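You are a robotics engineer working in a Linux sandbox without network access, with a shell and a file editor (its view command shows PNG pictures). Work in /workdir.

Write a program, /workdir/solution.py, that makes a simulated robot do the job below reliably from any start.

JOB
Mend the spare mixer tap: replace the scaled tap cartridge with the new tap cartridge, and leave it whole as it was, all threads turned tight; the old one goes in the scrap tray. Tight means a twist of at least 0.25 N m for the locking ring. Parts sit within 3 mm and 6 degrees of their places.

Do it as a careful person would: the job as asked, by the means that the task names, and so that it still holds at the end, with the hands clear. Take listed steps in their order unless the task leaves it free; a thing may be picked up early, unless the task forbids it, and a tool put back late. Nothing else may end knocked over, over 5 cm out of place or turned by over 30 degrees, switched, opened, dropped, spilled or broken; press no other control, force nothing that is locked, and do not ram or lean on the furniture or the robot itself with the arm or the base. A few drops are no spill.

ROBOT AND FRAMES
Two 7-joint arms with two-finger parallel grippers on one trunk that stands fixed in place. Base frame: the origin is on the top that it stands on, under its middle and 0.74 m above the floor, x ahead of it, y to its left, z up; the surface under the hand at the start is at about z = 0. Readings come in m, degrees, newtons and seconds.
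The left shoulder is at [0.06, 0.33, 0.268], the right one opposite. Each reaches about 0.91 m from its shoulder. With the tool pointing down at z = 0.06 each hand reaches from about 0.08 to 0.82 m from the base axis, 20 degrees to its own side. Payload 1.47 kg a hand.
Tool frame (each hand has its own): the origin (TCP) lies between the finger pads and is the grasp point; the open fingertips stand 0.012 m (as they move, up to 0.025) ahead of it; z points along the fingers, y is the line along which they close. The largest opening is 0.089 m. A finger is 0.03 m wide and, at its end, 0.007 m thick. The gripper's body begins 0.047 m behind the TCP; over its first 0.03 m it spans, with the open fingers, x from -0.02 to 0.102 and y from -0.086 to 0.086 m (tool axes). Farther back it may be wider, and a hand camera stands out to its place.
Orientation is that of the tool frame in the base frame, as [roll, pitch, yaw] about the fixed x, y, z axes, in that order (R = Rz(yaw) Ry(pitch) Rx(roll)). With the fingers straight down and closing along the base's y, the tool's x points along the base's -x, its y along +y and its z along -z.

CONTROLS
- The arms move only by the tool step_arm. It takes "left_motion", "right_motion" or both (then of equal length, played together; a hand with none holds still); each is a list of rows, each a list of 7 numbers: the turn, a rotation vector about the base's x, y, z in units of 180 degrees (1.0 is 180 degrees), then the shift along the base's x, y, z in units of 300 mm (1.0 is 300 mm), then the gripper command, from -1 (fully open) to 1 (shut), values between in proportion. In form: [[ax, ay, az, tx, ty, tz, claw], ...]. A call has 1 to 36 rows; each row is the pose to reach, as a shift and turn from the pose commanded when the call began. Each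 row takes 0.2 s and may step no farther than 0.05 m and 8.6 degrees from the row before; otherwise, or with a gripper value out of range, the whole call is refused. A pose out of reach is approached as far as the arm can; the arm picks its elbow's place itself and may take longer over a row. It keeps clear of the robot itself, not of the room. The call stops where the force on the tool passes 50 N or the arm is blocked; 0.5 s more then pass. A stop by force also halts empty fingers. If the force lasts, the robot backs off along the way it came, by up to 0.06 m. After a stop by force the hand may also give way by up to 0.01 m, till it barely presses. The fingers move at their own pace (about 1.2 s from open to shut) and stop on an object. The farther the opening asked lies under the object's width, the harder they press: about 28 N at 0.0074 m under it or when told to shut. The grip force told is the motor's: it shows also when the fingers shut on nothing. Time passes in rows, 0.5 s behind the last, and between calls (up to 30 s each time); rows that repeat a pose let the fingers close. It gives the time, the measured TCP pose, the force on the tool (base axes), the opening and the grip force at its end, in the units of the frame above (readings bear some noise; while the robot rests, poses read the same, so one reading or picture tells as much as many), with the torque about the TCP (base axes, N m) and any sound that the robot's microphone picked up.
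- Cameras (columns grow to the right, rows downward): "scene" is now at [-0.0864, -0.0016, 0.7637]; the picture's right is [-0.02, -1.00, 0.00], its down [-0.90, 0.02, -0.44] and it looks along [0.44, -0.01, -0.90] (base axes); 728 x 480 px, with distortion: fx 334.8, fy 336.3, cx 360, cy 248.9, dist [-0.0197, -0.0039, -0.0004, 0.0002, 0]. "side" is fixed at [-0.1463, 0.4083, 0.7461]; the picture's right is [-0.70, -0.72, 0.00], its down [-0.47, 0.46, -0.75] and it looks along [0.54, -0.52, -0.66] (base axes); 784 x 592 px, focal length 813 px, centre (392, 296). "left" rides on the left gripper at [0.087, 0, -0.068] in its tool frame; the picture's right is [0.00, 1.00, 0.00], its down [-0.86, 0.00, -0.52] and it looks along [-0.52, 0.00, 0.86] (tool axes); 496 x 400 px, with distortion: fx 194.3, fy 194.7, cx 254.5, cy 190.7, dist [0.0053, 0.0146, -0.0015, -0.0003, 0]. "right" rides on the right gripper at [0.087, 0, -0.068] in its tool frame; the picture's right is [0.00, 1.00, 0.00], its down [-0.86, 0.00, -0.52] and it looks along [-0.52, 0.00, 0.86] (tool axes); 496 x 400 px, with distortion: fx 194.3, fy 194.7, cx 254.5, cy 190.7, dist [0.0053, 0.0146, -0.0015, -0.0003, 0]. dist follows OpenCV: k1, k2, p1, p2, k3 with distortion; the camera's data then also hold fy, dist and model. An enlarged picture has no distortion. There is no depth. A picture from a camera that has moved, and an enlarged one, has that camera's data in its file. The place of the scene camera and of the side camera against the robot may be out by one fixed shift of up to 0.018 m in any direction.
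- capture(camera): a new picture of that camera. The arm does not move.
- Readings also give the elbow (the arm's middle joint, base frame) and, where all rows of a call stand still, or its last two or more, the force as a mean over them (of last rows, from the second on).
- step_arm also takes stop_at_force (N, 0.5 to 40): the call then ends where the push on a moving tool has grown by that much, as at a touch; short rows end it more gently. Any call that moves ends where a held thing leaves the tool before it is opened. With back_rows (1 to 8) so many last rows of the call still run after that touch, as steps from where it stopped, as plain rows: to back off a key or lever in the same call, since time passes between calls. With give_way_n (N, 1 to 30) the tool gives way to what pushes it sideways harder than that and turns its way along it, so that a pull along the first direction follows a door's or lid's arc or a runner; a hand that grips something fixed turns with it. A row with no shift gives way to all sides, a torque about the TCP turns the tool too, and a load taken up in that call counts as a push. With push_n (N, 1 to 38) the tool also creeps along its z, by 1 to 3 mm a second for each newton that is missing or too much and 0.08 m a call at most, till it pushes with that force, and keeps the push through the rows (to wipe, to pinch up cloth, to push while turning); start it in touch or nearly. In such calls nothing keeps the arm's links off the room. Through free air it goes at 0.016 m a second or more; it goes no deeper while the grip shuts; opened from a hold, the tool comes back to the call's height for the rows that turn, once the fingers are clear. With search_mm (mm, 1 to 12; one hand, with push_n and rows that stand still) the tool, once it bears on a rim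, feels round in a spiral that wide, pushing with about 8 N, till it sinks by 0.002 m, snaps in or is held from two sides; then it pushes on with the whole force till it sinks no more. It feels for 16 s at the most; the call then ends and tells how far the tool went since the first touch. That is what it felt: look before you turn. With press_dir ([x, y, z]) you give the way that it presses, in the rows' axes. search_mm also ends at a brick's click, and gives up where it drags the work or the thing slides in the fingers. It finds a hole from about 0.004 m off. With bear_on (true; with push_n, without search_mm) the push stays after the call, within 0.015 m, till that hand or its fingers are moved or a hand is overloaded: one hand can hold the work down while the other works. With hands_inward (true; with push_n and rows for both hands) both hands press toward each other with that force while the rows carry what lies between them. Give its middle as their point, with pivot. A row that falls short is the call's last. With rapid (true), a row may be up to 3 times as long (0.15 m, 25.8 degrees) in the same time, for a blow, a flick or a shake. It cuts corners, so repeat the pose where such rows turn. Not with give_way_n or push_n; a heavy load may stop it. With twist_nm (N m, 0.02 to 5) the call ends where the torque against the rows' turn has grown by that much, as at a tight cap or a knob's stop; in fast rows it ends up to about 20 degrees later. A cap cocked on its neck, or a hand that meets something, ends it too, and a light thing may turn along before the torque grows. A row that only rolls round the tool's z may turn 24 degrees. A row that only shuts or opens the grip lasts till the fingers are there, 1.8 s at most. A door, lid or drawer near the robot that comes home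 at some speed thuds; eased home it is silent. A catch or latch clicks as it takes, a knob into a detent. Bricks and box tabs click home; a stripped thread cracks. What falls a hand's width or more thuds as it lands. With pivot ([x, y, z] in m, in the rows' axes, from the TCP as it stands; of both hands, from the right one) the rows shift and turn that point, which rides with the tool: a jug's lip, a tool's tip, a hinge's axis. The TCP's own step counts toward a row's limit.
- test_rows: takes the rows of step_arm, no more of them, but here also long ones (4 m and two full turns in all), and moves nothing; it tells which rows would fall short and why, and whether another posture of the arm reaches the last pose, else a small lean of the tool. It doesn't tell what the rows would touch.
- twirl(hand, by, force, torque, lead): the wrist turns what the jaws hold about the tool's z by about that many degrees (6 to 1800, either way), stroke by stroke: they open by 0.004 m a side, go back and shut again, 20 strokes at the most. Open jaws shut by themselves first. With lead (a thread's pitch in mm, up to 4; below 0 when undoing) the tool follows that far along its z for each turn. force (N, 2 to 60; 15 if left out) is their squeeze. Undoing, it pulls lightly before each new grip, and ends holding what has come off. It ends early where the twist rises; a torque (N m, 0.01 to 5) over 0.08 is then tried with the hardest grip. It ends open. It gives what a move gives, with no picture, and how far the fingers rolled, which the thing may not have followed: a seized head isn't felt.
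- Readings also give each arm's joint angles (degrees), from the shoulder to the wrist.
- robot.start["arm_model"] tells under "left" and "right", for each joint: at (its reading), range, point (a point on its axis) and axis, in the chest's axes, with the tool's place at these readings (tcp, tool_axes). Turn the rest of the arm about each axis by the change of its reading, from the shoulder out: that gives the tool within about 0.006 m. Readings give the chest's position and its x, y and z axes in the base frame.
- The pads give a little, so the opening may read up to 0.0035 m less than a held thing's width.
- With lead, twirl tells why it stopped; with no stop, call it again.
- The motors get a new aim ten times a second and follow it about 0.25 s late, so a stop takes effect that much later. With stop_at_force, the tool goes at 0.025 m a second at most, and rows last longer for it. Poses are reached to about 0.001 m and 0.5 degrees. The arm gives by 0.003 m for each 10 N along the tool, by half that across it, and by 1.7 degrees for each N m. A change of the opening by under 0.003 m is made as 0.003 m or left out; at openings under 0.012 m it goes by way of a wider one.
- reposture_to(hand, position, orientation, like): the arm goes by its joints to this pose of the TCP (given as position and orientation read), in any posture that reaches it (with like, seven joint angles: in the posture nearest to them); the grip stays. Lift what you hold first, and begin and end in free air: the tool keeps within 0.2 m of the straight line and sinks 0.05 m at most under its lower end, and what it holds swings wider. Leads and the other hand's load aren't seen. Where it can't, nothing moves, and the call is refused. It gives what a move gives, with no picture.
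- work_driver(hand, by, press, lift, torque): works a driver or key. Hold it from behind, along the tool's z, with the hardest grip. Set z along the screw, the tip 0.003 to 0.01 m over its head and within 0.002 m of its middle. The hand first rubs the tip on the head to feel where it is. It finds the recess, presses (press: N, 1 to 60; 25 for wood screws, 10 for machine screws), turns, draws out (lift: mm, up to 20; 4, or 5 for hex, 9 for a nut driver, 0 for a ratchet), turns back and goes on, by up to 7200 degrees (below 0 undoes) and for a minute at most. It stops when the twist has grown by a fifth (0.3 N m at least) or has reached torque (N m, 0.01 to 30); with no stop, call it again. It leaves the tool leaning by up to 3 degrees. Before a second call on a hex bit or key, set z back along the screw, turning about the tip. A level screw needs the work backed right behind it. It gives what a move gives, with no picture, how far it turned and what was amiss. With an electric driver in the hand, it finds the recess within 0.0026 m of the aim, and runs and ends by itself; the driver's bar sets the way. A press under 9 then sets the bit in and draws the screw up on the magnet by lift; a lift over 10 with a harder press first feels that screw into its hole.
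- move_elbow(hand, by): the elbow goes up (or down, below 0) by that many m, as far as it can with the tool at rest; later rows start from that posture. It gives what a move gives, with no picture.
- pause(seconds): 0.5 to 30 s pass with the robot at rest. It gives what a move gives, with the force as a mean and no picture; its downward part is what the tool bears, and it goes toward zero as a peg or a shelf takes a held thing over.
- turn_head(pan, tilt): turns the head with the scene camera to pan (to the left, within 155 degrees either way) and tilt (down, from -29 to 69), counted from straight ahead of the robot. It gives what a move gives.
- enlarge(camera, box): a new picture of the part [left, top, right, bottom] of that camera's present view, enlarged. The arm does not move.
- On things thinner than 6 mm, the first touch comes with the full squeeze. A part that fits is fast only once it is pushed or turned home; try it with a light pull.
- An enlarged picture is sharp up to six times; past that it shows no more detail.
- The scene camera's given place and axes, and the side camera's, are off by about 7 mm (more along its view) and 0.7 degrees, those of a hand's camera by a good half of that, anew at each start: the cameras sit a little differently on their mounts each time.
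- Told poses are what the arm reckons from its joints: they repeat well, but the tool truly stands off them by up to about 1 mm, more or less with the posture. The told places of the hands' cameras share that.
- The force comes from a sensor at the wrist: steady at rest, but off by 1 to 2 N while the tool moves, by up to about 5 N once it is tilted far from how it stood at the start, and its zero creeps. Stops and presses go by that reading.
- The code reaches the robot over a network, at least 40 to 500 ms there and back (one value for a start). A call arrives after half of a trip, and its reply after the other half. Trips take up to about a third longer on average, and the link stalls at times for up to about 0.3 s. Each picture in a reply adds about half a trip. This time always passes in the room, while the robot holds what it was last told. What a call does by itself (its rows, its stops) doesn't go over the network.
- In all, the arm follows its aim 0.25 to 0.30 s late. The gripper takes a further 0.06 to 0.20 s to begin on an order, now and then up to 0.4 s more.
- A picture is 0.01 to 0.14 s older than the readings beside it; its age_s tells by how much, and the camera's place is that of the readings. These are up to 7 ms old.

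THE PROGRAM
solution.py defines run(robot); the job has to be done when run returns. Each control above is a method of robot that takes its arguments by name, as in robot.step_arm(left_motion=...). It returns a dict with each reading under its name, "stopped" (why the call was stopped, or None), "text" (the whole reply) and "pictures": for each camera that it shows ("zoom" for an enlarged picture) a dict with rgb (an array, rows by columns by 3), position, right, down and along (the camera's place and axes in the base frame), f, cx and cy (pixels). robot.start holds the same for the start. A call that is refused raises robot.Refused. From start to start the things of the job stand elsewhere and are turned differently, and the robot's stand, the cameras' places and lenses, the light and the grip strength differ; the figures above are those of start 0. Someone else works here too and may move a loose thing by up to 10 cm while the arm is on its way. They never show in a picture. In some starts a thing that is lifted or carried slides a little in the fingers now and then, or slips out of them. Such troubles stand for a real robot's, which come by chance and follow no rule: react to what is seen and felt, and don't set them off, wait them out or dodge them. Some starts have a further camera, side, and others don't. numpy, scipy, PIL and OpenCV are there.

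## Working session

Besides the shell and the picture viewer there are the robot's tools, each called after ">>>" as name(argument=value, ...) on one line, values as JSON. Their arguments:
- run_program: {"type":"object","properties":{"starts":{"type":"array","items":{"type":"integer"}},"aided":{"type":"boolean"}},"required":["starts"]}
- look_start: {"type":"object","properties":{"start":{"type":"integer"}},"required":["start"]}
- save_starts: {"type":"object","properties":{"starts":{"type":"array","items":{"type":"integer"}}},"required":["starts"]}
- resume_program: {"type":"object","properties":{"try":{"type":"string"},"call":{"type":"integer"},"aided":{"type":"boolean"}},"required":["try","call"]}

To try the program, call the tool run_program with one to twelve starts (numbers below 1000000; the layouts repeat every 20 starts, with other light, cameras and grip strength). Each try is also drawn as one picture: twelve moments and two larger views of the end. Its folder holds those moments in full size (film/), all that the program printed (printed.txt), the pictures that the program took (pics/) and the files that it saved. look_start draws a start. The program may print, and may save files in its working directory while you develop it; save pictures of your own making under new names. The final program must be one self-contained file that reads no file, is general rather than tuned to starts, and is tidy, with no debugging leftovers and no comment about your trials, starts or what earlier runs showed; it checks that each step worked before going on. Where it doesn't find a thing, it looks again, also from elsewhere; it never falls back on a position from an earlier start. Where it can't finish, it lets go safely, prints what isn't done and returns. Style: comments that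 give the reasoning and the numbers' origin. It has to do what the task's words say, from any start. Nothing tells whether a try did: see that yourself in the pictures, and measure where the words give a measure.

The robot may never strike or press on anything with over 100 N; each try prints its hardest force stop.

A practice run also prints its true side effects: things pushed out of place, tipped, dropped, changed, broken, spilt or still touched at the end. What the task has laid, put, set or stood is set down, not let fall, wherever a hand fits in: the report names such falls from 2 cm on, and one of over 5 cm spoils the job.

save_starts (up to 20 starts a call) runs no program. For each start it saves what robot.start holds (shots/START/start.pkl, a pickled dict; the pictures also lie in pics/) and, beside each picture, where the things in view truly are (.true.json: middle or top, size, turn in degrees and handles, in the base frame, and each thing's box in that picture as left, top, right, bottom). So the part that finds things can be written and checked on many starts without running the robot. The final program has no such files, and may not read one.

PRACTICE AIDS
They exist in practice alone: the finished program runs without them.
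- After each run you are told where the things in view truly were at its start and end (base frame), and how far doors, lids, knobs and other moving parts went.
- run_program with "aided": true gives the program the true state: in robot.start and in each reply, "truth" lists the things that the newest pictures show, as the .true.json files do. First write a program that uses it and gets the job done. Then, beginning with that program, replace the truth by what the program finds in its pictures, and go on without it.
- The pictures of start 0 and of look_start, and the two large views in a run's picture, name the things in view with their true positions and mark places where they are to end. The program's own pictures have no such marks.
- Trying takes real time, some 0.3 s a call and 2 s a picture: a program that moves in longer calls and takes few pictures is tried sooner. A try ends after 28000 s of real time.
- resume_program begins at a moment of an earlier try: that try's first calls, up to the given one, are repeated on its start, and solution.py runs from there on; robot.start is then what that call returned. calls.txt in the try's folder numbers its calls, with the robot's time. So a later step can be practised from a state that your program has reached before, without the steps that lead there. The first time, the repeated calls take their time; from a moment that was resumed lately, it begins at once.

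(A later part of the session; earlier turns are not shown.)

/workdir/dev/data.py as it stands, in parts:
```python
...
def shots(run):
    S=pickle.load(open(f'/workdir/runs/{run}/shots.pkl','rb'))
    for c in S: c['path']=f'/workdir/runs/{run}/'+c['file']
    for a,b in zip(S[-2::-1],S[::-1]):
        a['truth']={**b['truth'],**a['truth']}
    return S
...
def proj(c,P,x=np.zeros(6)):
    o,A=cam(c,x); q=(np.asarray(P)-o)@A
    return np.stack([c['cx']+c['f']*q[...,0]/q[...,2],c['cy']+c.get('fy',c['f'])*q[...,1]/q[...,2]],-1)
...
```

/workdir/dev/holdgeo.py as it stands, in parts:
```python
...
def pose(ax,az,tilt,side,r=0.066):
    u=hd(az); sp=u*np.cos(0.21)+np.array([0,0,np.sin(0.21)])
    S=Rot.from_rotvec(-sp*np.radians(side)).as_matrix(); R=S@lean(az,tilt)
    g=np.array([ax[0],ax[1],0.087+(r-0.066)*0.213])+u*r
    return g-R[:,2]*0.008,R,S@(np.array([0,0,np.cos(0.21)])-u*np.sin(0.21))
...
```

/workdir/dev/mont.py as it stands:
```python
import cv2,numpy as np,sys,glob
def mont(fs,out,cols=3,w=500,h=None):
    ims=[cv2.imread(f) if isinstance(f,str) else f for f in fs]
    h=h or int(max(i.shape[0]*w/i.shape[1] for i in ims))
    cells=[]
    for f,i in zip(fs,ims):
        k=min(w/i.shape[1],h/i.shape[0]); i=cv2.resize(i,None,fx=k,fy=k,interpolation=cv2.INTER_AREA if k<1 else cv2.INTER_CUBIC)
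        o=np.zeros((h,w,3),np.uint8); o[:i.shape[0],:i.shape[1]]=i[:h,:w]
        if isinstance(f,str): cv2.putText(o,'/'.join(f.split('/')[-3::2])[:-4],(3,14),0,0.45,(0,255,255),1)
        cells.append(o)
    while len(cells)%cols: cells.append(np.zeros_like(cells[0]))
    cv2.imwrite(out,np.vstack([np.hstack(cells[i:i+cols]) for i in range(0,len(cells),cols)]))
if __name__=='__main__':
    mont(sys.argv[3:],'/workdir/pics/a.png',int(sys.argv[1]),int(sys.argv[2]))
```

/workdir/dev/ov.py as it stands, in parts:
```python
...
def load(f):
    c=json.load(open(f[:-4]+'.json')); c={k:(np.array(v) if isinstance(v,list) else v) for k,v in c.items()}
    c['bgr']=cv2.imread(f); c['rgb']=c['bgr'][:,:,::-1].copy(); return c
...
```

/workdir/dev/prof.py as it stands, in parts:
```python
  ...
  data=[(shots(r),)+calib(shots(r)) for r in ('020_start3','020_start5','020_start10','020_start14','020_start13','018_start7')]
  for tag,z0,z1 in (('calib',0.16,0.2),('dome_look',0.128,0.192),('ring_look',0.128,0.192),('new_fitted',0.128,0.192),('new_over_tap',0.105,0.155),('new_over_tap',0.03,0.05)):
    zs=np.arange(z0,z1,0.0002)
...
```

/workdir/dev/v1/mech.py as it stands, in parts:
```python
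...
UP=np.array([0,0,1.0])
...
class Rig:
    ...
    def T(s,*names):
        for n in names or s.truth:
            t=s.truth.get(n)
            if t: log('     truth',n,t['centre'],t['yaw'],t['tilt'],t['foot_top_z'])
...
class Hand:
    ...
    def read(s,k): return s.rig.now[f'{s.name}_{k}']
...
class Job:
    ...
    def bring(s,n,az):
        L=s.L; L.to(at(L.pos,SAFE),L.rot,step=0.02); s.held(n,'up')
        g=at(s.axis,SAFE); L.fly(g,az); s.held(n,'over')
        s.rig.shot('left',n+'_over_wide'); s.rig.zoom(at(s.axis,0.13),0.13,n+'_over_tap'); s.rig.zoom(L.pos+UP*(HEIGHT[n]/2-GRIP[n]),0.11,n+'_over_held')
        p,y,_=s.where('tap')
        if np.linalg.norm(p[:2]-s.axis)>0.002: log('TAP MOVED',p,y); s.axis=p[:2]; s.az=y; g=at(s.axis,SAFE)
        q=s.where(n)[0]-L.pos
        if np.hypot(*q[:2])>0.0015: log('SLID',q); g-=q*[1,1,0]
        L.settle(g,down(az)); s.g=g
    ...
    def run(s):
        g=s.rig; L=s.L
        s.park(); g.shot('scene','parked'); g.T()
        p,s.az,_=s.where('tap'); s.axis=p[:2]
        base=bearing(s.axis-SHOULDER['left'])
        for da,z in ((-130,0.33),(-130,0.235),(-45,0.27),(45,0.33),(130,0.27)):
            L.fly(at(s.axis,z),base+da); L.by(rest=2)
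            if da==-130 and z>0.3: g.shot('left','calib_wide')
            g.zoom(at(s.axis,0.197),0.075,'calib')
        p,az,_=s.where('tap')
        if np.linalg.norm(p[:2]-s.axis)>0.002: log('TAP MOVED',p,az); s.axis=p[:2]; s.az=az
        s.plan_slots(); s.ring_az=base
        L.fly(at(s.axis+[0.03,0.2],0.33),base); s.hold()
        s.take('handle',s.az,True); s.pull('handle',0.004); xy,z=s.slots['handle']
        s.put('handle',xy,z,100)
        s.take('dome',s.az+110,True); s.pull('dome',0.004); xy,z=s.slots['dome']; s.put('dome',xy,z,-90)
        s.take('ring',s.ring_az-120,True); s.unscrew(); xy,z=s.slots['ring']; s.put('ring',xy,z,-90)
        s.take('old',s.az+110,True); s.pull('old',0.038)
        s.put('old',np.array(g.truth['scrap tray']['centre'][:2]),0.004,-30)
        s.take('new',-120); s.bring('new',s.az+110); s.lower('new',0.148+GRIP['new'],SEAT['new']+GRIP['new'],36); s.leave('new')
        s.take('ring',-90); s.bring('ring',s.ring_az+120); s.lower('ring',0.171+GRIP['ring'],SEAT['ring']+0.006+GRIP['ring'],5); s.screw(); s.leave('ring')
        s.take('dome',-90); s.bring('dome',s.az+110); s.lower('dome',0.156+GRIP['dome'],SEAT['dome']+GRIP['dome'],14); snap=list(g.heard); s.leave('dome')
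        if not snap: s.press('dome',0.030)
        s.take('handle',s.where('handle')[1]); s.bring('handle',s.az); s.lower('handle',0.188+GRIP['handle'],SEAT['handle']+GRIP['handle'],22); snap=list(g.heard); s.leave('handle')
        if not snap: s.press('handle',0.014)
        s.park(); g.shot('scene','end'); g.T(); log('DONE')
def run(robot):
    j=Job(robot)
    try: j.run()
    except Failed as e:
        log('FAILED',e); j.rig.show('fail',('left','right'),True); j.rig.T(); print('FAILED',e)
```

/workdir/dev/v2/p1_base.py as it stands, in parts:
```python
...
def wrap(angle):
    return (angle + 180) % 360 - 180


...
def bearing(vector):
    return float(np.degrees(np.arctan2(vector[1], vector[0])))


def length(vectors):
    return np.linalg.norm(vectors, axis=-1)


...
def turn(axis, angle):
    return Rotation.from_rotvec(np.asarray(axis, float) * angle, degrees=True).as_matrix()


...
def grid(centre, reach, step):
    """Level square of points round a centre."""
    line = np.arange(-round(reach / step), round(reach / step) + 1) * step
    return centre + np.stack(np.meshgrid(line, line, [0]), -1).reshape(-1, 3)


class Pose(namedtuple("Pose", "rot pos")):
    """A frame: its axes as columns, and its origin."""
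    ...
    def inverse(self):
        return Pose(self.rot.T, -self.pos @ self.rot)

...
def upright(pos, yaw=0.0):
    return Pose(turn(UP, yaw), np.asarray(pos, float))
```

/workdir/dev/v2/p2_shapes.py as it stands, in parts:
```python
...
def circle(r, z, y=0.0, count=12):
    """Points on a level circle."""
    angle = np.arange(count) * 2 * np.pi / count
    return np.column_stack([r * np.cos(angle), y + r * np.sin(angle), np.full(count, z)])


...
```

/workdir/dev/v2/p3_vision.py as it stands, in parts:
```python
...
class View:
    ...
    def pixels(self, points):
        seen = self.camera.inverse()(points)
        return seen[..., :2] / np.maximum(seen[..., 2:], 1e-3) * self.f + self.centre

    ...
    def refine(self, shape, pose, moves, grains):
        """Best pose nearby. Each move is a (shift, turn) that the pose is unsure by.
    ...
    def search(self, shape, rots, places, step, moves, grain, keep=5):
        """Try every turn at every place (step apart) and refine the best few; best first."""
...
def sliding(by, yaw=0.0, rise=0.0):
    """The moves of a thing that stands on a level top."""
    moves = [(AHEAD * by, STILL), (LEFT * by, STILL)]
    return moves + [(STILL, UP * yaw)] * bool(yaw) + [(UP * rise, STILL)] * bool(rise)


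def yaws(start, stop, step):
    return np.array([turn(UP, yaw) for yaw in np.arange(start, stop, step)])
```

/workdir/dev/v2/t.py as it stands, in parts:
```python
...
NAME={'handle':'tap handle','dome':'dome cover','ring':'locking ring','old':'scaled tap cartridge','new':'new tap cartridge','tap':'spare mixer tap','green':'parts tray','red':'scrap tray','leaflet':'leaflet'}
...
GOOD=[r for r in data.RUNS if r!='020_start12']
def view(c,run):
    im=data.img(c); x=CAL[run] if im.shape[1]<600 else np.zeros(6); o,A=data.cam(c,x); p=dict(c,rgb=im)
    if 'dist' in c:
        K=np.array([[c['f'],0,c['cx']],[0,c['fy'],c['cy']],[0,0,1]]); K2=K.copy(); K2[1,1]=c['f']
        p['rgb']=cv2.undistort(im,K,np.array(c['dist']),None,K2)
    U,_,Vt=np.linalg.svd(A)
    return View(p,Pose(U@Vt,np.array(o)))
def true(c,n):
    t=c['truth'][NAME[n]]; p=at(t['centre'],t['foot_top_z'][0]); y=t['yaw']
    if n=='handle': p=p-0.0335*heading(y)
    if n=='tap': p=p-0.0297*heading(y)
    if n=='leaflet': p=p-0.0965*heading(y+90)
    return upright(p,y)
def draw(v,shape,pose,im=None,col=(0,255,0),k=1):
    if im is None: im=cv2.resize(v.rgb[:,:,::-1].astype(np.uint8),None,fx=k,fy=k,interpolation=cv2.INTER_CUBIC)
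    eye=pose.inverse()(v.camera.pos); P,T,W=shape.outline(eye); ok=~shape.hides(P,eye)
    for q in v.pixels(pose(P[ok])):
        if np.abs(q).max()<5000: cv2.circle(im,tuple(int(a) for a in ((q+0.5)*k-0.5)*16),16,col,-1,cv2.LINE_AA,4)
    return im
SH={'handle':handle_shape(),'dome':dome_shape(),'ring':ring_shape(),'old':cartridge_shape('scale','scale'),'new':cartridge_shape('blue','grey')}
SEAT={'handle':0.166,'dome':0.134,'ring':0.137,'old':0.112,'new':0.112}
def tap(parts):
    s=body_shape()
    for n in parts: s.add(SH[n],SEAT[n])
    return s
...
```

```bash
cd /workdir && cat > /tmp/b.py <<'E'
exec(open('/workdir/dev/v2/t.py').read())
from multiprocessing import Pool
ORDER=['old','ring','dome','handle']
def one(run):
    out=[]; S=data.shots(run); second=False
    for c in S:
        if c['tag']=='new_wide': second=True
        if '_' not in c['tag'] or c['tag']=='calib_wide': continue
        n,kind=c['tag'].split('_',1); v=view(c,run); k=0 if n=='new' else ORDER.index(n)
        O=(['new']+ORDER[1:]) if second else ORDER
        tool=Pose(c['rot'],c['pos']); T=true(c,n)
        if (kind=='look' and not second) or kind in('over_tap','fitted'):
            s=tap(O[:k+(kind!='over_tap')]); T=true(c,'tap')
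            M=v.search(s,[T.rot],grid(T.pos+[0.003,-0.002,0],0.02,0.0025),0.0025,sliding(0.0012,2),0.0003,4)
        elif kind in('look','put'):
            M=v.search(SH[n],yaws(T.yaw-23,T.yaw+30,10) if n=='handle' else [T.rot],grid(T.pos+[0.003,-0.002,0],0.02,0.0025),0.0025,sliding(0.0012,5*(n=='handle')),0.0003,4)
        elif kind=='wide' and second:
            g=grid(T.pos+[0.03,-0.02,0],0.15,0.005)
            M=v.search(SH[n],yaws(0,360,15) if n=='handle' else [T.rot],g,0.005,sliding(0.0025,7*(n=='handle')),0.001,6)
        elif kind in('grip','held','over_held'):
            X,Y,Z=tool.rot.T; off={'handle':0.026,'dome':0.0255,'ring':0.0245,'old':0.065,'new':0.065}[n]
            g=np.array([tool.pos+X*a+Z*(b+off) for a in np.arange(-0.006,0.007,0.002) for b in np.arange(-0.006,0.017,0.002)])
            R0=turn(UP,bearing(X))
            M=v.search(SH[n],[R0],g,0.002,[(X*0.001,STILL),(Y*0.0007,STILL),(Z*0.001,STILL),(STILL,Y*2)]+[(STILL,Z*2)]*(n=='handle'),0.0003,3)
        else: continue
        m=M[0]; sec=[q.score for q in M if length(q.pose.pos-m.pose.pos)>0.003]+[0]
        e=(m.pose.pos-T.pos)
        out.append((c['tag']+'2'*second,run,c['file'],e*1000,e@tool.rot*1000,wrap(m.pose.yaw-T.yaw),m.score,sec[0],m.pose.tilt-c['truth'][NAME[n]]['tilt'],tool.inverse()(m.pose.pos)*1000))
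    return out
cv2.setNumThreads(1)
with Pool(2) as p: R=p.map(one,GOOD)
D={}
for out in R:
    med=np.median([o[3] for o in out if 'look' in o[0] or 'fitted' in o[0]],0)
    for o in out: D.setdefault(o[0],[]).append((*(o[3]-med),o[5],o[6],o[7],o[8],o[1],o[2]))
pickle.dump(R,open('/tmp/R.pkl','wb'))
for k,v in D.items():
    a=np.array([x[:7] for x in v]); e=length(a[:,:2]); i=a[:,4].argmin()
    print(f'{k:18s} n={len(a):2d} xy med {np.median(e):.1f} max {e.max():.1f} z {a[:,2].min():.1f}..{a[:,2].max():.1f} yaw {np.abs(a[:,3]).max():3.0f} tilt {a[:,6].min():.1f}..{a[:,6].max():.1f} score {a[:,4].min():.2f} {np.median(a[:,4]):.2f} false {a[:,5].max():.2f} ratio {(a[:,5]/a[:,4]).max():.2f}',v[i][7][4:],v[e.argmax()][7][4:])
E
export OMP_NUM_THREADS=1 OPENBLAS_NUM_THREADS=1; time python3 /tmp/b.py
```

```text
handle_look        n=13 xy med 0.3 max 0.6 z 0.0..0.0 yaw   1 tilt 0.0..0.0 score 0.48 0.70 false 0.13 ratio 0.19 start13 start1
handle_grip        n=13 xy med 0.9 max 2.3 z -3.0..1.0 yaw   1 tilt 0.2..1.4 score 0.77 0.89 false 0.00 ratio 0.00 start14 start13
handle_held        n=13 xy med 0.8 max 3.2 z -2.3..3.0 yaw   1 tilt 0.0..1.0 score 0.77 0.91 false 0.17 ratio 0.18 start14 start13
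handle_put         n=13 xy med 0.6 max 1.3 z 0.0..0.0 yaw   1 tilt 0.0..0.0 score 0.55 0.89 false 0.13 ratio 0.21 start13 start4
dome_look          n=13 xy med 0.2 max 0.6 z 0.0..0.0 yaw   3 tilt 0.0..0.0 score 0.51 0.71 false 0.13 ratio 0.24 start14 start7
dome_grip          n=13 xy med 1.1 max 2.0 z -2.7..1.0 yaw 110 tilt 0.0..1.0 score 0.62 0.73 false 0.43 ratio 0.62 start14 start7
dome_held          n=13 xy med 0.9 max 2.0 z -2.3..1.1 yaw 110 tilt 0.0..1.0 score 0.59 0.81 false 0.53 ratio 0.66 start0 start13
dome_put           n=13 xy med 0.8 max 1.5 z 0.0..0.0 yaw   0 tilt 0.0..0.0 score 0.53 0.74 false 0.16 ratio 0.20 start13 start4
ring_look          n=13 xy med 0.3 max 0.6 z 0.0..0.0 yaw   3 tilt 0.0..0.0 score 0.49 0.63 false 0.10 ratio 0.18 start13 start11
ring_grip          n=13 xy med 1.0 max 1.7 z -2.3..1.2 yaw 131 tilt 0.3..2.6 score 0.41 0.44 false 0.36 ratio 0.86 start14 start13
ring_held          n=13 xy med 1.2 max 2.6 z -2.1..1.3 yaw 174 tilt 0.0..0.7 score 0.36 0.73 false 0.00 ratio 0.00 start5 start4
ring_put           n=13 xy med 0.5 max 1.1 z 0.0..0.0 yaw   0 tilt 0.0..0.0 score 0.55 0.76 false 0.08 ratio 0.11 start13 start4
old_look           n=13 xy med 0.3 max 0.5 z 0.0..0.0 yaw   5 tilt -1.0..0.0 score 0.47 0.56 false 0.13 ratio 0.22 start0 start0
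old_grip           n=13 xy med 1.3 max 7.1 z -6.2..0.9 yaw 110 tilt -0.6..1.6 score 0.21 0.35 false 0.35 ratio 0.98 start0 start0
old_held           n=13 xy med 1.0 max 2.7 z -3.1..-0.0 yaw 110 tilt -0.5..1.4 score 0.36 0.46 false 0.39 ratio 0.90 start0 start4
old_put            n=13 xy med 0.6 max 1.4 z 0.0..0.0 yaw   0 tilt 0.0..0.0 score 0.54 0.67 false 0.15 ratio 0.23 start14 start4
new_wide2          n=13 xy med 1.0 max 1.4 z 0.0..0.0 yaw   0 tilt 0.0..0.0 score 0.61 0.70 false 0.26 ratio 0.38 start0 start11
new_look2          n=13 xy med 0.8 max 1.0 z 0.0..0.0 yaw   0 tilt 0.0..0.0 score 0.65 0.79 false 0.15 ratio 0.20 start13 start13
new_grip2          n=13 xy med 1.8 max 5.4 z -8.9..1.4 yaw  43 tilt 0.1..5.0 score 0.33 0.41 false 0.45 ratio 0.98 start17 start1
new_over_tap2      n=13 xy med 0.3 max 0.8 z 0.0..0.0 yaw   1 tilt -1.0..0.0 score 0.39 0.45 false 0.18 ratio 0.34 start13 start7
new_over_held2     n=13 xy med 0.9 max 2.9 z -4.5..1.5 yaw  42 tilt -0.8..1.8 score 0.38 0.46 false 0.44 ratio 0.86 start14 start6
new_fitted2        n=13 xy med 0.4 max 1.5 z 0.0..0.0 yaw   1 tilt 0.0..0.0 score 0.51 0.63 false 0.12 ratio 0.19 start14 start0
ring_wide2         n=13 xy med 1.0 max 1.5 z 0.0..0.0 yaw   0 tilt 0.0..0.0 score 0.69 0.84 false 0.13 ratio 0.17 start14 start7
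ring_look2         n=13 xy med 0.5 max 1.2 z 0.0..0.0 yaw   0 tilt 0.0..0.0 score 0.59 0.76 false 0.11 ratio 0.14 start14 start4
ring_grip2         n=13 xy med 0.9 max 3.7 z -2.8..1.1 yaw 169 tilt -2.2..1.4 score 0.62 0.77 false 0.00 ratio 0.00 start14 start13
ring_over_tap2     n=12 xy med 0.4 max 1.3 z 0.0..0.0 yaw   2 tilt -3.0..0.0 score 0.45 0.54 false 0.12 ratio 0.25 start13 start0
ring_over_held2    n=12 xy med 0.8 max 2.4 z -2.1..1.7 yaw 169 tilt -2.9..0.8 score 0.28 0.61 false 0.00 ratio 0.00 start5 start13
ring_fitted2       n=12 xy med 0.4 max 1.0 z 0.0..0.0 yaw   2 tilt 0.0..0.0 score 0.54 0.63 false 0.26 ratio 0.46 start14 start7
dome_wide2         n=12 xy med 1.2 max 1.5 z 0.0..0.0 yaw   0 tilt 0.0..0.0 score 0.78 0.84 false 0.31 ratio 0.37 start14 start5
dome_look2         n=12 xy med 1.0 max 1.3 z 0.0..0.0 yaw   0 tilt 0.0..0.0 score 0.52 0.72 false 0.24 ratio 0.34 start13 start10
dome_grip2         n=11 xy med 0.8 max 1.4 z -2.9..0.9 yaw 111 tilt 0.0..0.6 score 0.73 0.86 false 0.41 ratio 0.46 start14 start10
dome_over_tap2     n=11 xy med 0.6 max 0.8 z 0.0..0.0 yaw   1 tilt -1.0..0.0 score 0.46 0.53 false 0.23 ratio 0.41 start14 start14
dome_over_held2    n=11 xy med 0.8 max 1.7 z -2.8..1.2 yaw 111 tilt -0.7..1.0 score 0.59 0.82 false 0.52 ratio 0.64 start0 start13
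dome_fitted2       n=11 xy med 0.5 max 0.9 z 0.0..0.0 yaw   1 tilt 0.0..0.0 score 0.51 0.59 false 0.19 ratio 0.36 start13 start17
handle_wide2       n=12 xy med 0.4 max 1.0 z 0.0..0.0 yaw   1 tilt 0.0..0.0 score 0.48 0.89 false 0.37 ratio 0.39 start17 start13
handle_look2       n=12 xy med 0.4 max 0.9 z 0.0..0.0 yaw   1 tilt 0.0..0.0 score 0.52 0.91 false 0.13 ratio 0.21 start13 start7
handle_grip2       n=11 xy med 1.1 max 2.1 z -2.7..0.6 yaw   1 tilt 0.1..1.1 score 0.81 0.88 false 0.00 ratio 0.00 start7 start13
handle_over_tap2   n=10 xy med 1.5 max 21.0 z 0.0..0.0 yaw   1 tilt -4.0..0.0 score 0.09 0.12 false 0.11 ratio 1.00 start5 start10
handle_over_held2  n=10 xy med 0.6 max 1.8 z -1.8..5.5 yaw   1 tilt -0.8..1.3 score 0.77 0.89 false 0.00 ratio 0.00 start14 start5
handle_fitted2     n=10 xy med 0.8 max 1.4 z 0.0..0.0 yaw  10 tilt 0.0..0.0 score 0.47 0.67 false 0.12 ratio 0.16 start13 start0
real	0m52.431s
user	1m33.169s
sys	0m3.080s
```

```bash
cd /workdir && cat > /tmp/c.py <<'E'
import pickle,numpy as np
np.set_printoptions(linewidth=250,suppress=True)
R=pickle.load(open('/tmp/R.pkl','rb')); CAL=pickle.load(open('/tmp/cal.pkl','rb'))
off={'handle':26,'dome':25.5,'ring':24.5,'old':65,'new':65}
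for out in R:
    print(out[0][1][4:].ljust(8),np.round(CAL[out[0][1]][:3]*1000,1),' '.join(f"{o[0][0]}:{o[9][0]:.1f},{o[9][1]:.1f},{o[9][2]-off[o[0].split('_')[0]]:.1f}".ljust(16) for o in out if 'grip' in o[0] and o[0] not in('ring_grip','dome_grip')))
E
python3 /tmp/c.py
```

```text
start0   [-2.9  2.1 -1.2] h:-0.8,-1.1,0.4  o:-4.9,-0.4,6.4  n:-1.2,-0.4,-0.5 r:-1.0,-0.7,-0.7 d:-0.3,-0.9,0.2  h:-0.4,0.2,-0.3 
start7   [ 1.  -1.8  7. ] h:0.8,-0.2,-0.5  o:1.4,0.4,-0.5   n:0.5,-0.6,3.0   r:1.7,0.1,-1.1   d:0.9,-0.2,-0.3  h:-0.8,-0.5,-0.1
start1   [ 5.2 -0.2 -6.3] h:0.9,0.1,-0.2   o:-2.6,0.9,1.4   n:-4.3,-0.3,7.9  r:1.2,0.5,0.2    d:2.7,0.8,4.6    h:-1.3,-0.9,0.5 
start3   [-1.1 -3.  -0.8] h:-0.4,0.4,-0.4  o:-0.6,-0.2,-0.5 n:-1.0,-0.1,-1.3 r:0.1,0.5,3.8    d:1.0,0.3,0.1    h:0.0,-0.6,-0.8 
start4   [-4.5  0.7  7.5] h:-1.0,-0.4,2.3  o:-1.8,0.7,2.3   n:-1.6,-0.6,0.9  r:-0.7,-0.4,1.9 
start5   [ 2.4  0.1 -0.8] h:-1.5,0.2,0.4   o:-3.3,-0.5,2.0  n:-1.3,0.7,-0.5  r:-1.6,0.6,0.6   d:-1.3,0.1,1.1   h:-1.5,-1.0,0.4 
start6   [1.5 0.2 3. ] h:-2.5,0.4,2.3   o:-0.5,-0.2,1.0  n:-5.8,0.1,8.2   r:-1.2,0.1,1.5  
start8   [ 0.4 -0.2  2.7] h:-2.2,-0.6,1.8  o:-0.9,-0.3,1.5  n:-1.6,0.0,1.1   r:-0.7,-0.6,0.5  d:-0.7,-0.6,1.5  h:-1.2,0.5,1.2  
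start10  [-4.3  0.1  6.7] h:-0.6,1.1,-0.4  o:0.8,-0.2,-0.4  n:-1.9,0.3,3.1   r:-0.7,0.8,0.3   d:1.1,0.9,-0.9   h:-0.0,-0.7,-1.2
start11  [ 4.8 -0.9 -5.9] h:0.3,0.3,0.3    o:-0.3,0.2,-0.1  n:-1.1,0.3,3.7   r:-0.2,0.8,-0.5  d:0.1,0.4,-0.2   h:-0.4,-0.5,0.3 
start13  [2.6 1.4 0.1] h:-3.1,0.6,4.1   o:-5.8,-0.3,2.6  n:-4.8,0.5,0.2   r:-5.0,1.1,9.2   d:-1.2,0.4,3.8   h:-0.1,-0.6,6.0 
start14  [ 2.   2.3 -1.2] h:0.1,-0.3,-1.5  o:1.5,0.4,0.5    n:-2.9,0.4,0.4   r:0.7,-0.3,-0.7  d:-0.2,-0.1,1.9  h:-0.0,0.5,-0.1 
start17  [ 0.7  0.6 -4.7] h:1.3,0.0,-0.9   o:-0.0,0.2,0.1   n:-5.2,1.1,9.1   r:1.5,0.1,-0.5   d:1.1,0.4,-0.3   h:0.4,-0.8,0.3  
```

```bash
cd /workdir && cat > /tmp/d.py <<'E'
exec(open('/workdir/dev/v2/t.py').read())
from multiprocessing import Pool
np.set_printoptions(linewidth=250,suppress=True)
mode=sys.argv[1]
def one(run):
    S=data.shots(run); C=[c for c in S if c['tag']=='calib']; CAL[run]=np.zeros(6); D=[]; sc=[]
    marks=np.vstack([circle(20,31,count=4)])*MM
    for c in C:
        v=view(c,run); T=true(c,'handle')
        m=v.search(SH['handle'],[T.rot],grid(T.pos,0.015,0.0025),0.0025,sliding(0.0015,3,0.003),0.0002,3)[0]
        m=v.refine(SH['handle'],m.pose,sliding(0.0004,0.6,0.001)+([(STILL,AHEAD*0.4),(STILL,LEFT*0.4)] if mode=='6' else []),[0.0002,0.0002])
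        D.append(v.pixels(m.pose(marks))); sc.append(m.score)
    def f(x):
        P=upright([x[6],x[7],0.166+x[9]],x[8])(marks)
        return np.r_[np.concatenate([((data.proj(c,P,x[:6])-d)/c['f']*length(c['position']-P[0])/0.0001).ravel() for c,d in zip(C,D)]),x[:3]/0.004,x[3:6]/0.007,x[9]/0.0005]
    r=least_squares(f,np.r_[np.zeros(6),T.pos[:2],T.yaw,0],x_scale=[0.001]*8+[1,0.001])
    CAL[run]=r.x[:6]; txt=f"{run[4:]:8s} {np.round(r.x[:3]*1000,1)} {np.round(np.degrees(r.x[3:6]),2)} z {r.x[9]*1000:.1f} res {np.sqrt(np.mean(r.fun[:-7]**2))*0.1:.2f} s {min(sc):.2f} |"
    for c in S[:20]:
        if c['tag'] in('handle_grip','dome_grip'):
            n=c['tag'][:-5]; v=view(c,run); tool=Pose(c['rot'],c['pos']); X,Y,Z=tool.rot.T; T=upright([r.x[6],r.x[7],SEAT[n]],r.x[8])
            m=v.refine(SH[n],T,[(X*0.001,STILL),(Y*0.0007,STILL),(Z*0.001,STILL)],[0.001,0.0005,0.0003])
            txt+=f' {np.round((m.pose.pos-T.pos)@tool.rot*1000,1)}'
    return txt,r.x[:6]
cv2.setNumThreads(1)
with Pool(2) as p: R=p.map(one,data.RUNS)
for t,_ in R: print(t)
pickle.dump({r:x for r,(_,x) in zip(data.RUNS,R)},open(f'/tmp/cal{mode}.pkl','wb'))
E
export OMP_NUM_THREADS=1 OPENBLAS_NUM_THREADS=1; python3 /tmp/d.py 4; python3 /tmp/d.py 6
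```

```text
start0   [-2.7  2.2 -2.1] [ 0.33  0.06 -0.13] z 0.7 res 0.39 s 0.66 | [ 0.3 -0.1 -1.1] [-0.  -0.3 -0.5]
start7   [ 0.1 -2.   7. ] [-0.21 -0.14 -0.25] z 0.7 res 0.29 s 0.67 | [ 0.1 -0.3 -0.5] [ 0.6  0.1 -0.7]
start1   [ 5.1 -0.2 -6.3] [-0.1  -0.5   0.01] z 0.2 res 0.24 s 0.72 | [ 0.  -0.3 -0.2] [ 0.8 -0.2 -0.2]
start3   [-1.7 -3.  -0.7] [ 0.27  0.13 -0.01] z 0.3 res 0.24 s 0.71 | [-0.4 -0.  -0.1] [ 0.1 -0.3 -0.3]
start4   [-2.7  0.7  6.2] [-0.16 -0.35 -0.26] z 0.2 res 0.22 s 0.69 | [-0.5 -0.4 -0.1] [ 0.2 -0.3  0. ]
start5   [ 3.1  0.2 -1.4] [-0.08 -0.42  0.  ] z 0.2 res 0.24 s 0.66 | [-0.  -0.4 -0.3] [0.3 0.  0.1]
start6   [3.1 0.5 2. ] [-0.43  0.09  0.08] z 0.1 res 0.13 s 0.72 | [-0.4  0.1 -0.1] [-0.2 -0.2  0.2]
start8   [1.6 0.1 1.7] [0.2  0.04 0.4 ] z 0.3 res 0.29 s 0.75 | [-0.4 -0.1 -0.1] [ 0.5 -0.4 -0.1]
start10  [-4.6  0.3  6.6] [ 0.48 -0.23  0.05] z 0.4 res 0.26 s 0.76 | [-0.2  0.3 -0.4] [ 0.4  0.2 -0.4]
start11  [ 4.9 -0.9 -6. ] [0.11 0.26 0.02] z 0.2 res 0.26 s 0.82 | [ 0.7  0.4 -0.5] [-0.2  0.3 -0.1]
start12  [  6.2  -1.4 -11. ] [-0.21  0.34 -0.2 ] z 0.3 res 0.27 s 0.69 | [ 0.1  0.1 -0.4] [-0.   0.2 -0. ]
start13  [ 5.5  1.3 -1.7] [ 0.04  0.25 -0.09] z 0.0 res 0.18 s 0.68 | [-0.4  0.6  0.1] [-0.1 -0.7  0.4]
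start14  [ 1.3  2.3 -1.1] [ 0.03 -0.15  0.1 ] z 0.4 res 0.33 s 0.65 | [ 0.5  0.4 -1. ] [ 0.4  0.6 -0.4]
start17  [ 0.1  0.4 -4.5] [ 0.51 -0.29 -0.26] z 0.3 res 0.26 s 0.78 | [ 0.5 -0.4 -0.4] [ 1.2 -0.3 -0.3]
start0   [-2.7  2.4 -2. ] [ 0.37  0.05 -0.14] z 0.6 res 0.34 s 0.68 | [ 0.2 -0.  -0.8] [ 0.  -0.2 -0.4]
start7   [ 0.1 -2.   7. ] [-0.22 -0.14 -0.23] z 0.6 res 0.28 s 0.67 | [ 0.1 -0.3 -0.4] [ 0.5  0.  -0.6]
start1   [ 5.3 -0.1 -6.3] [-0.09 -0.53  0.03] z 0.2 res 0.23 s 0.75 | [ 0.2 -0.3 -0.3] [ 0.9 -0.2 -0.2]
start3   [-1.8 -3.  -0.6] [ 0.25  0.14 -0.03] z 0.2 res 0.23 s 0.72 | [-0.4 -0.   0. ] [ 0.1 -0.3 -0.3]
start4   [-2.5  0.7  6.1] [-0.17 -0.39 -0.22] z 0.3 res 0.27 s 0.69 | [-0.6 -0.5 -0.1] [ 0.4 -0.4 -0.2]
start5   [ 3.3  0.2 -1.4] [-0.08 -0.45 -0.01] z 0.2 res 0.24 s 0.66 | [ 0.1 -0.4 -0.3] [0.4 0.  0.1]
start6   [3.  0.4 1.9] [-0.45  0.12  0.07] z 0.1 res 0.18 s 0.74 | [-0.3 -0.  -0.2] [-0.2 -0.3  0.2]
start8   [1.6 0.1 1.8] [0.19 0.05 0.39] z 0.3 res 0.27 s 0.75 | [-0.6 -0.1 -0. ] [ 0.5 -0.4 -0.1]
start10  [-4.6  0.3  6.6] [ 0.47 -0.25  0.06] z 0.4 res 0.25 s 0.76 | [-0.1  0.3 -0.5] [ 0.5  0.2 -0.4]
start11  [ 4.9 -0.9 -5.9] [0.1  0.26 0.02] z 0.1 res 0.24 s 0.83 | [ 0.7  0.4 -0.4] [-0.3  0.3  0. ]
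start12  [  6.1  -1.5 -10.8] [-0.23  0.36 -0.19] z 0.2 res 0.24 s 0.70 | [ 0.  -0.  -0.3] [-0.1  0.2  0.1]
start13  [ 5.4  1.4 -1.8] [ 0.03  0.25 -0.05] z 0.1 res 0.25 s 0.68 | [-0.7  0.6  0.2] [-0.2 -0.7  0.4]
start14  [ 1.4  2.3 -1. ] [ 0.01 -0.15  0.1 ] z 0.4 res 0.31 s 0.65 | [ 0.5  0.3 -0.9] [ 0.4  0.6 -0.3]
start17  [ 0.2  0.5 -4.5] [ 0.52 -0.3  -0.26] z 0.3 res 0.24 s 0.79 | [ 0.5 -0.3 -0.3] [ 1.3 -0.2 -0.3]
```

```bash
cd /workdir && cp /tmp/cal4.pkl /tmp/cal.pkl && sed -i "s/^GOOD=.*/GOOD=data.RUNS/" dev/v2/t.py && cat > /tmp/a.py <<'E'
exec(open('/workdir/dev/v2/t.py').read())
ims=[]
for run,tag in [('018_start0','old_grip'),('018_start0','old_held'),('020_start1','new_grip'),('020_start17','new_grip'),('020_start6','new_over_held'),('020_start5','ring_held'),('020_start5','ring_over_held'),('020_start14','ring_grip'),('020_start14','dome_held'),('020_start13','handle_look'),('020_start5','handle_over_held'),('020_start13','new_over_tap')]:
    c=[c for c in data.shots(run) if c['tag']==tag][0]; v=view(c,run); n=tag.split('_')[0]; s=SH[n]
    tool=Pose(c['rot'],c['pos']); X,Y,Z=tool.rot.T; T=true(c,n)
    m=v.refine(s,T,[(X*0.001,STILL),(Y*0.0007,STILL),(Z*0.001,STILL),(STILL,Y*2)],[0.001,0.0005,0.0003])
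    print(run,tag,np.round((m.pose.pos-T.pos)@tool.rot*1000,1),round(m.score,2))
    ims.append(draw(v,s,m.pose))
mont(ims,'/workdir/pics/a.png',4,496)
E
python3 /tmp/a.py
```

```text
018_start0 old_grip [ 1.3 -0.5 -0.5] 0.32
018_start0 old_held [-0.6 -0.2  0.6] 0.38
020_start1 new_grip [-0.8 -0.3  4.5] 0.4
020_start17 new_grip [-0.8  1.1 -1.9] 0.27
020_start6 new_over_held [-1.5 -0.9  0.7] 0.43
020_start5 ring_held [-0.4 -0.8 -0.3] 0.36
020_start5 ring_over_held [-0.5 -1.3 -0.2] 0.28
020_start14 ring_grip [-0.5  0.1 -0.5] 0.38
020_start14 dome_held [ 0.2  0.6 -0.2] 0.79
020_start13 handle_look [ 1.1 -0.4  0.3] 0.85
020_start5 handle_over_held [-1.   0.8 -6.7] 0.82
020_start13 new_over_tap [-2.1  0.6  4.6] 0.48
```

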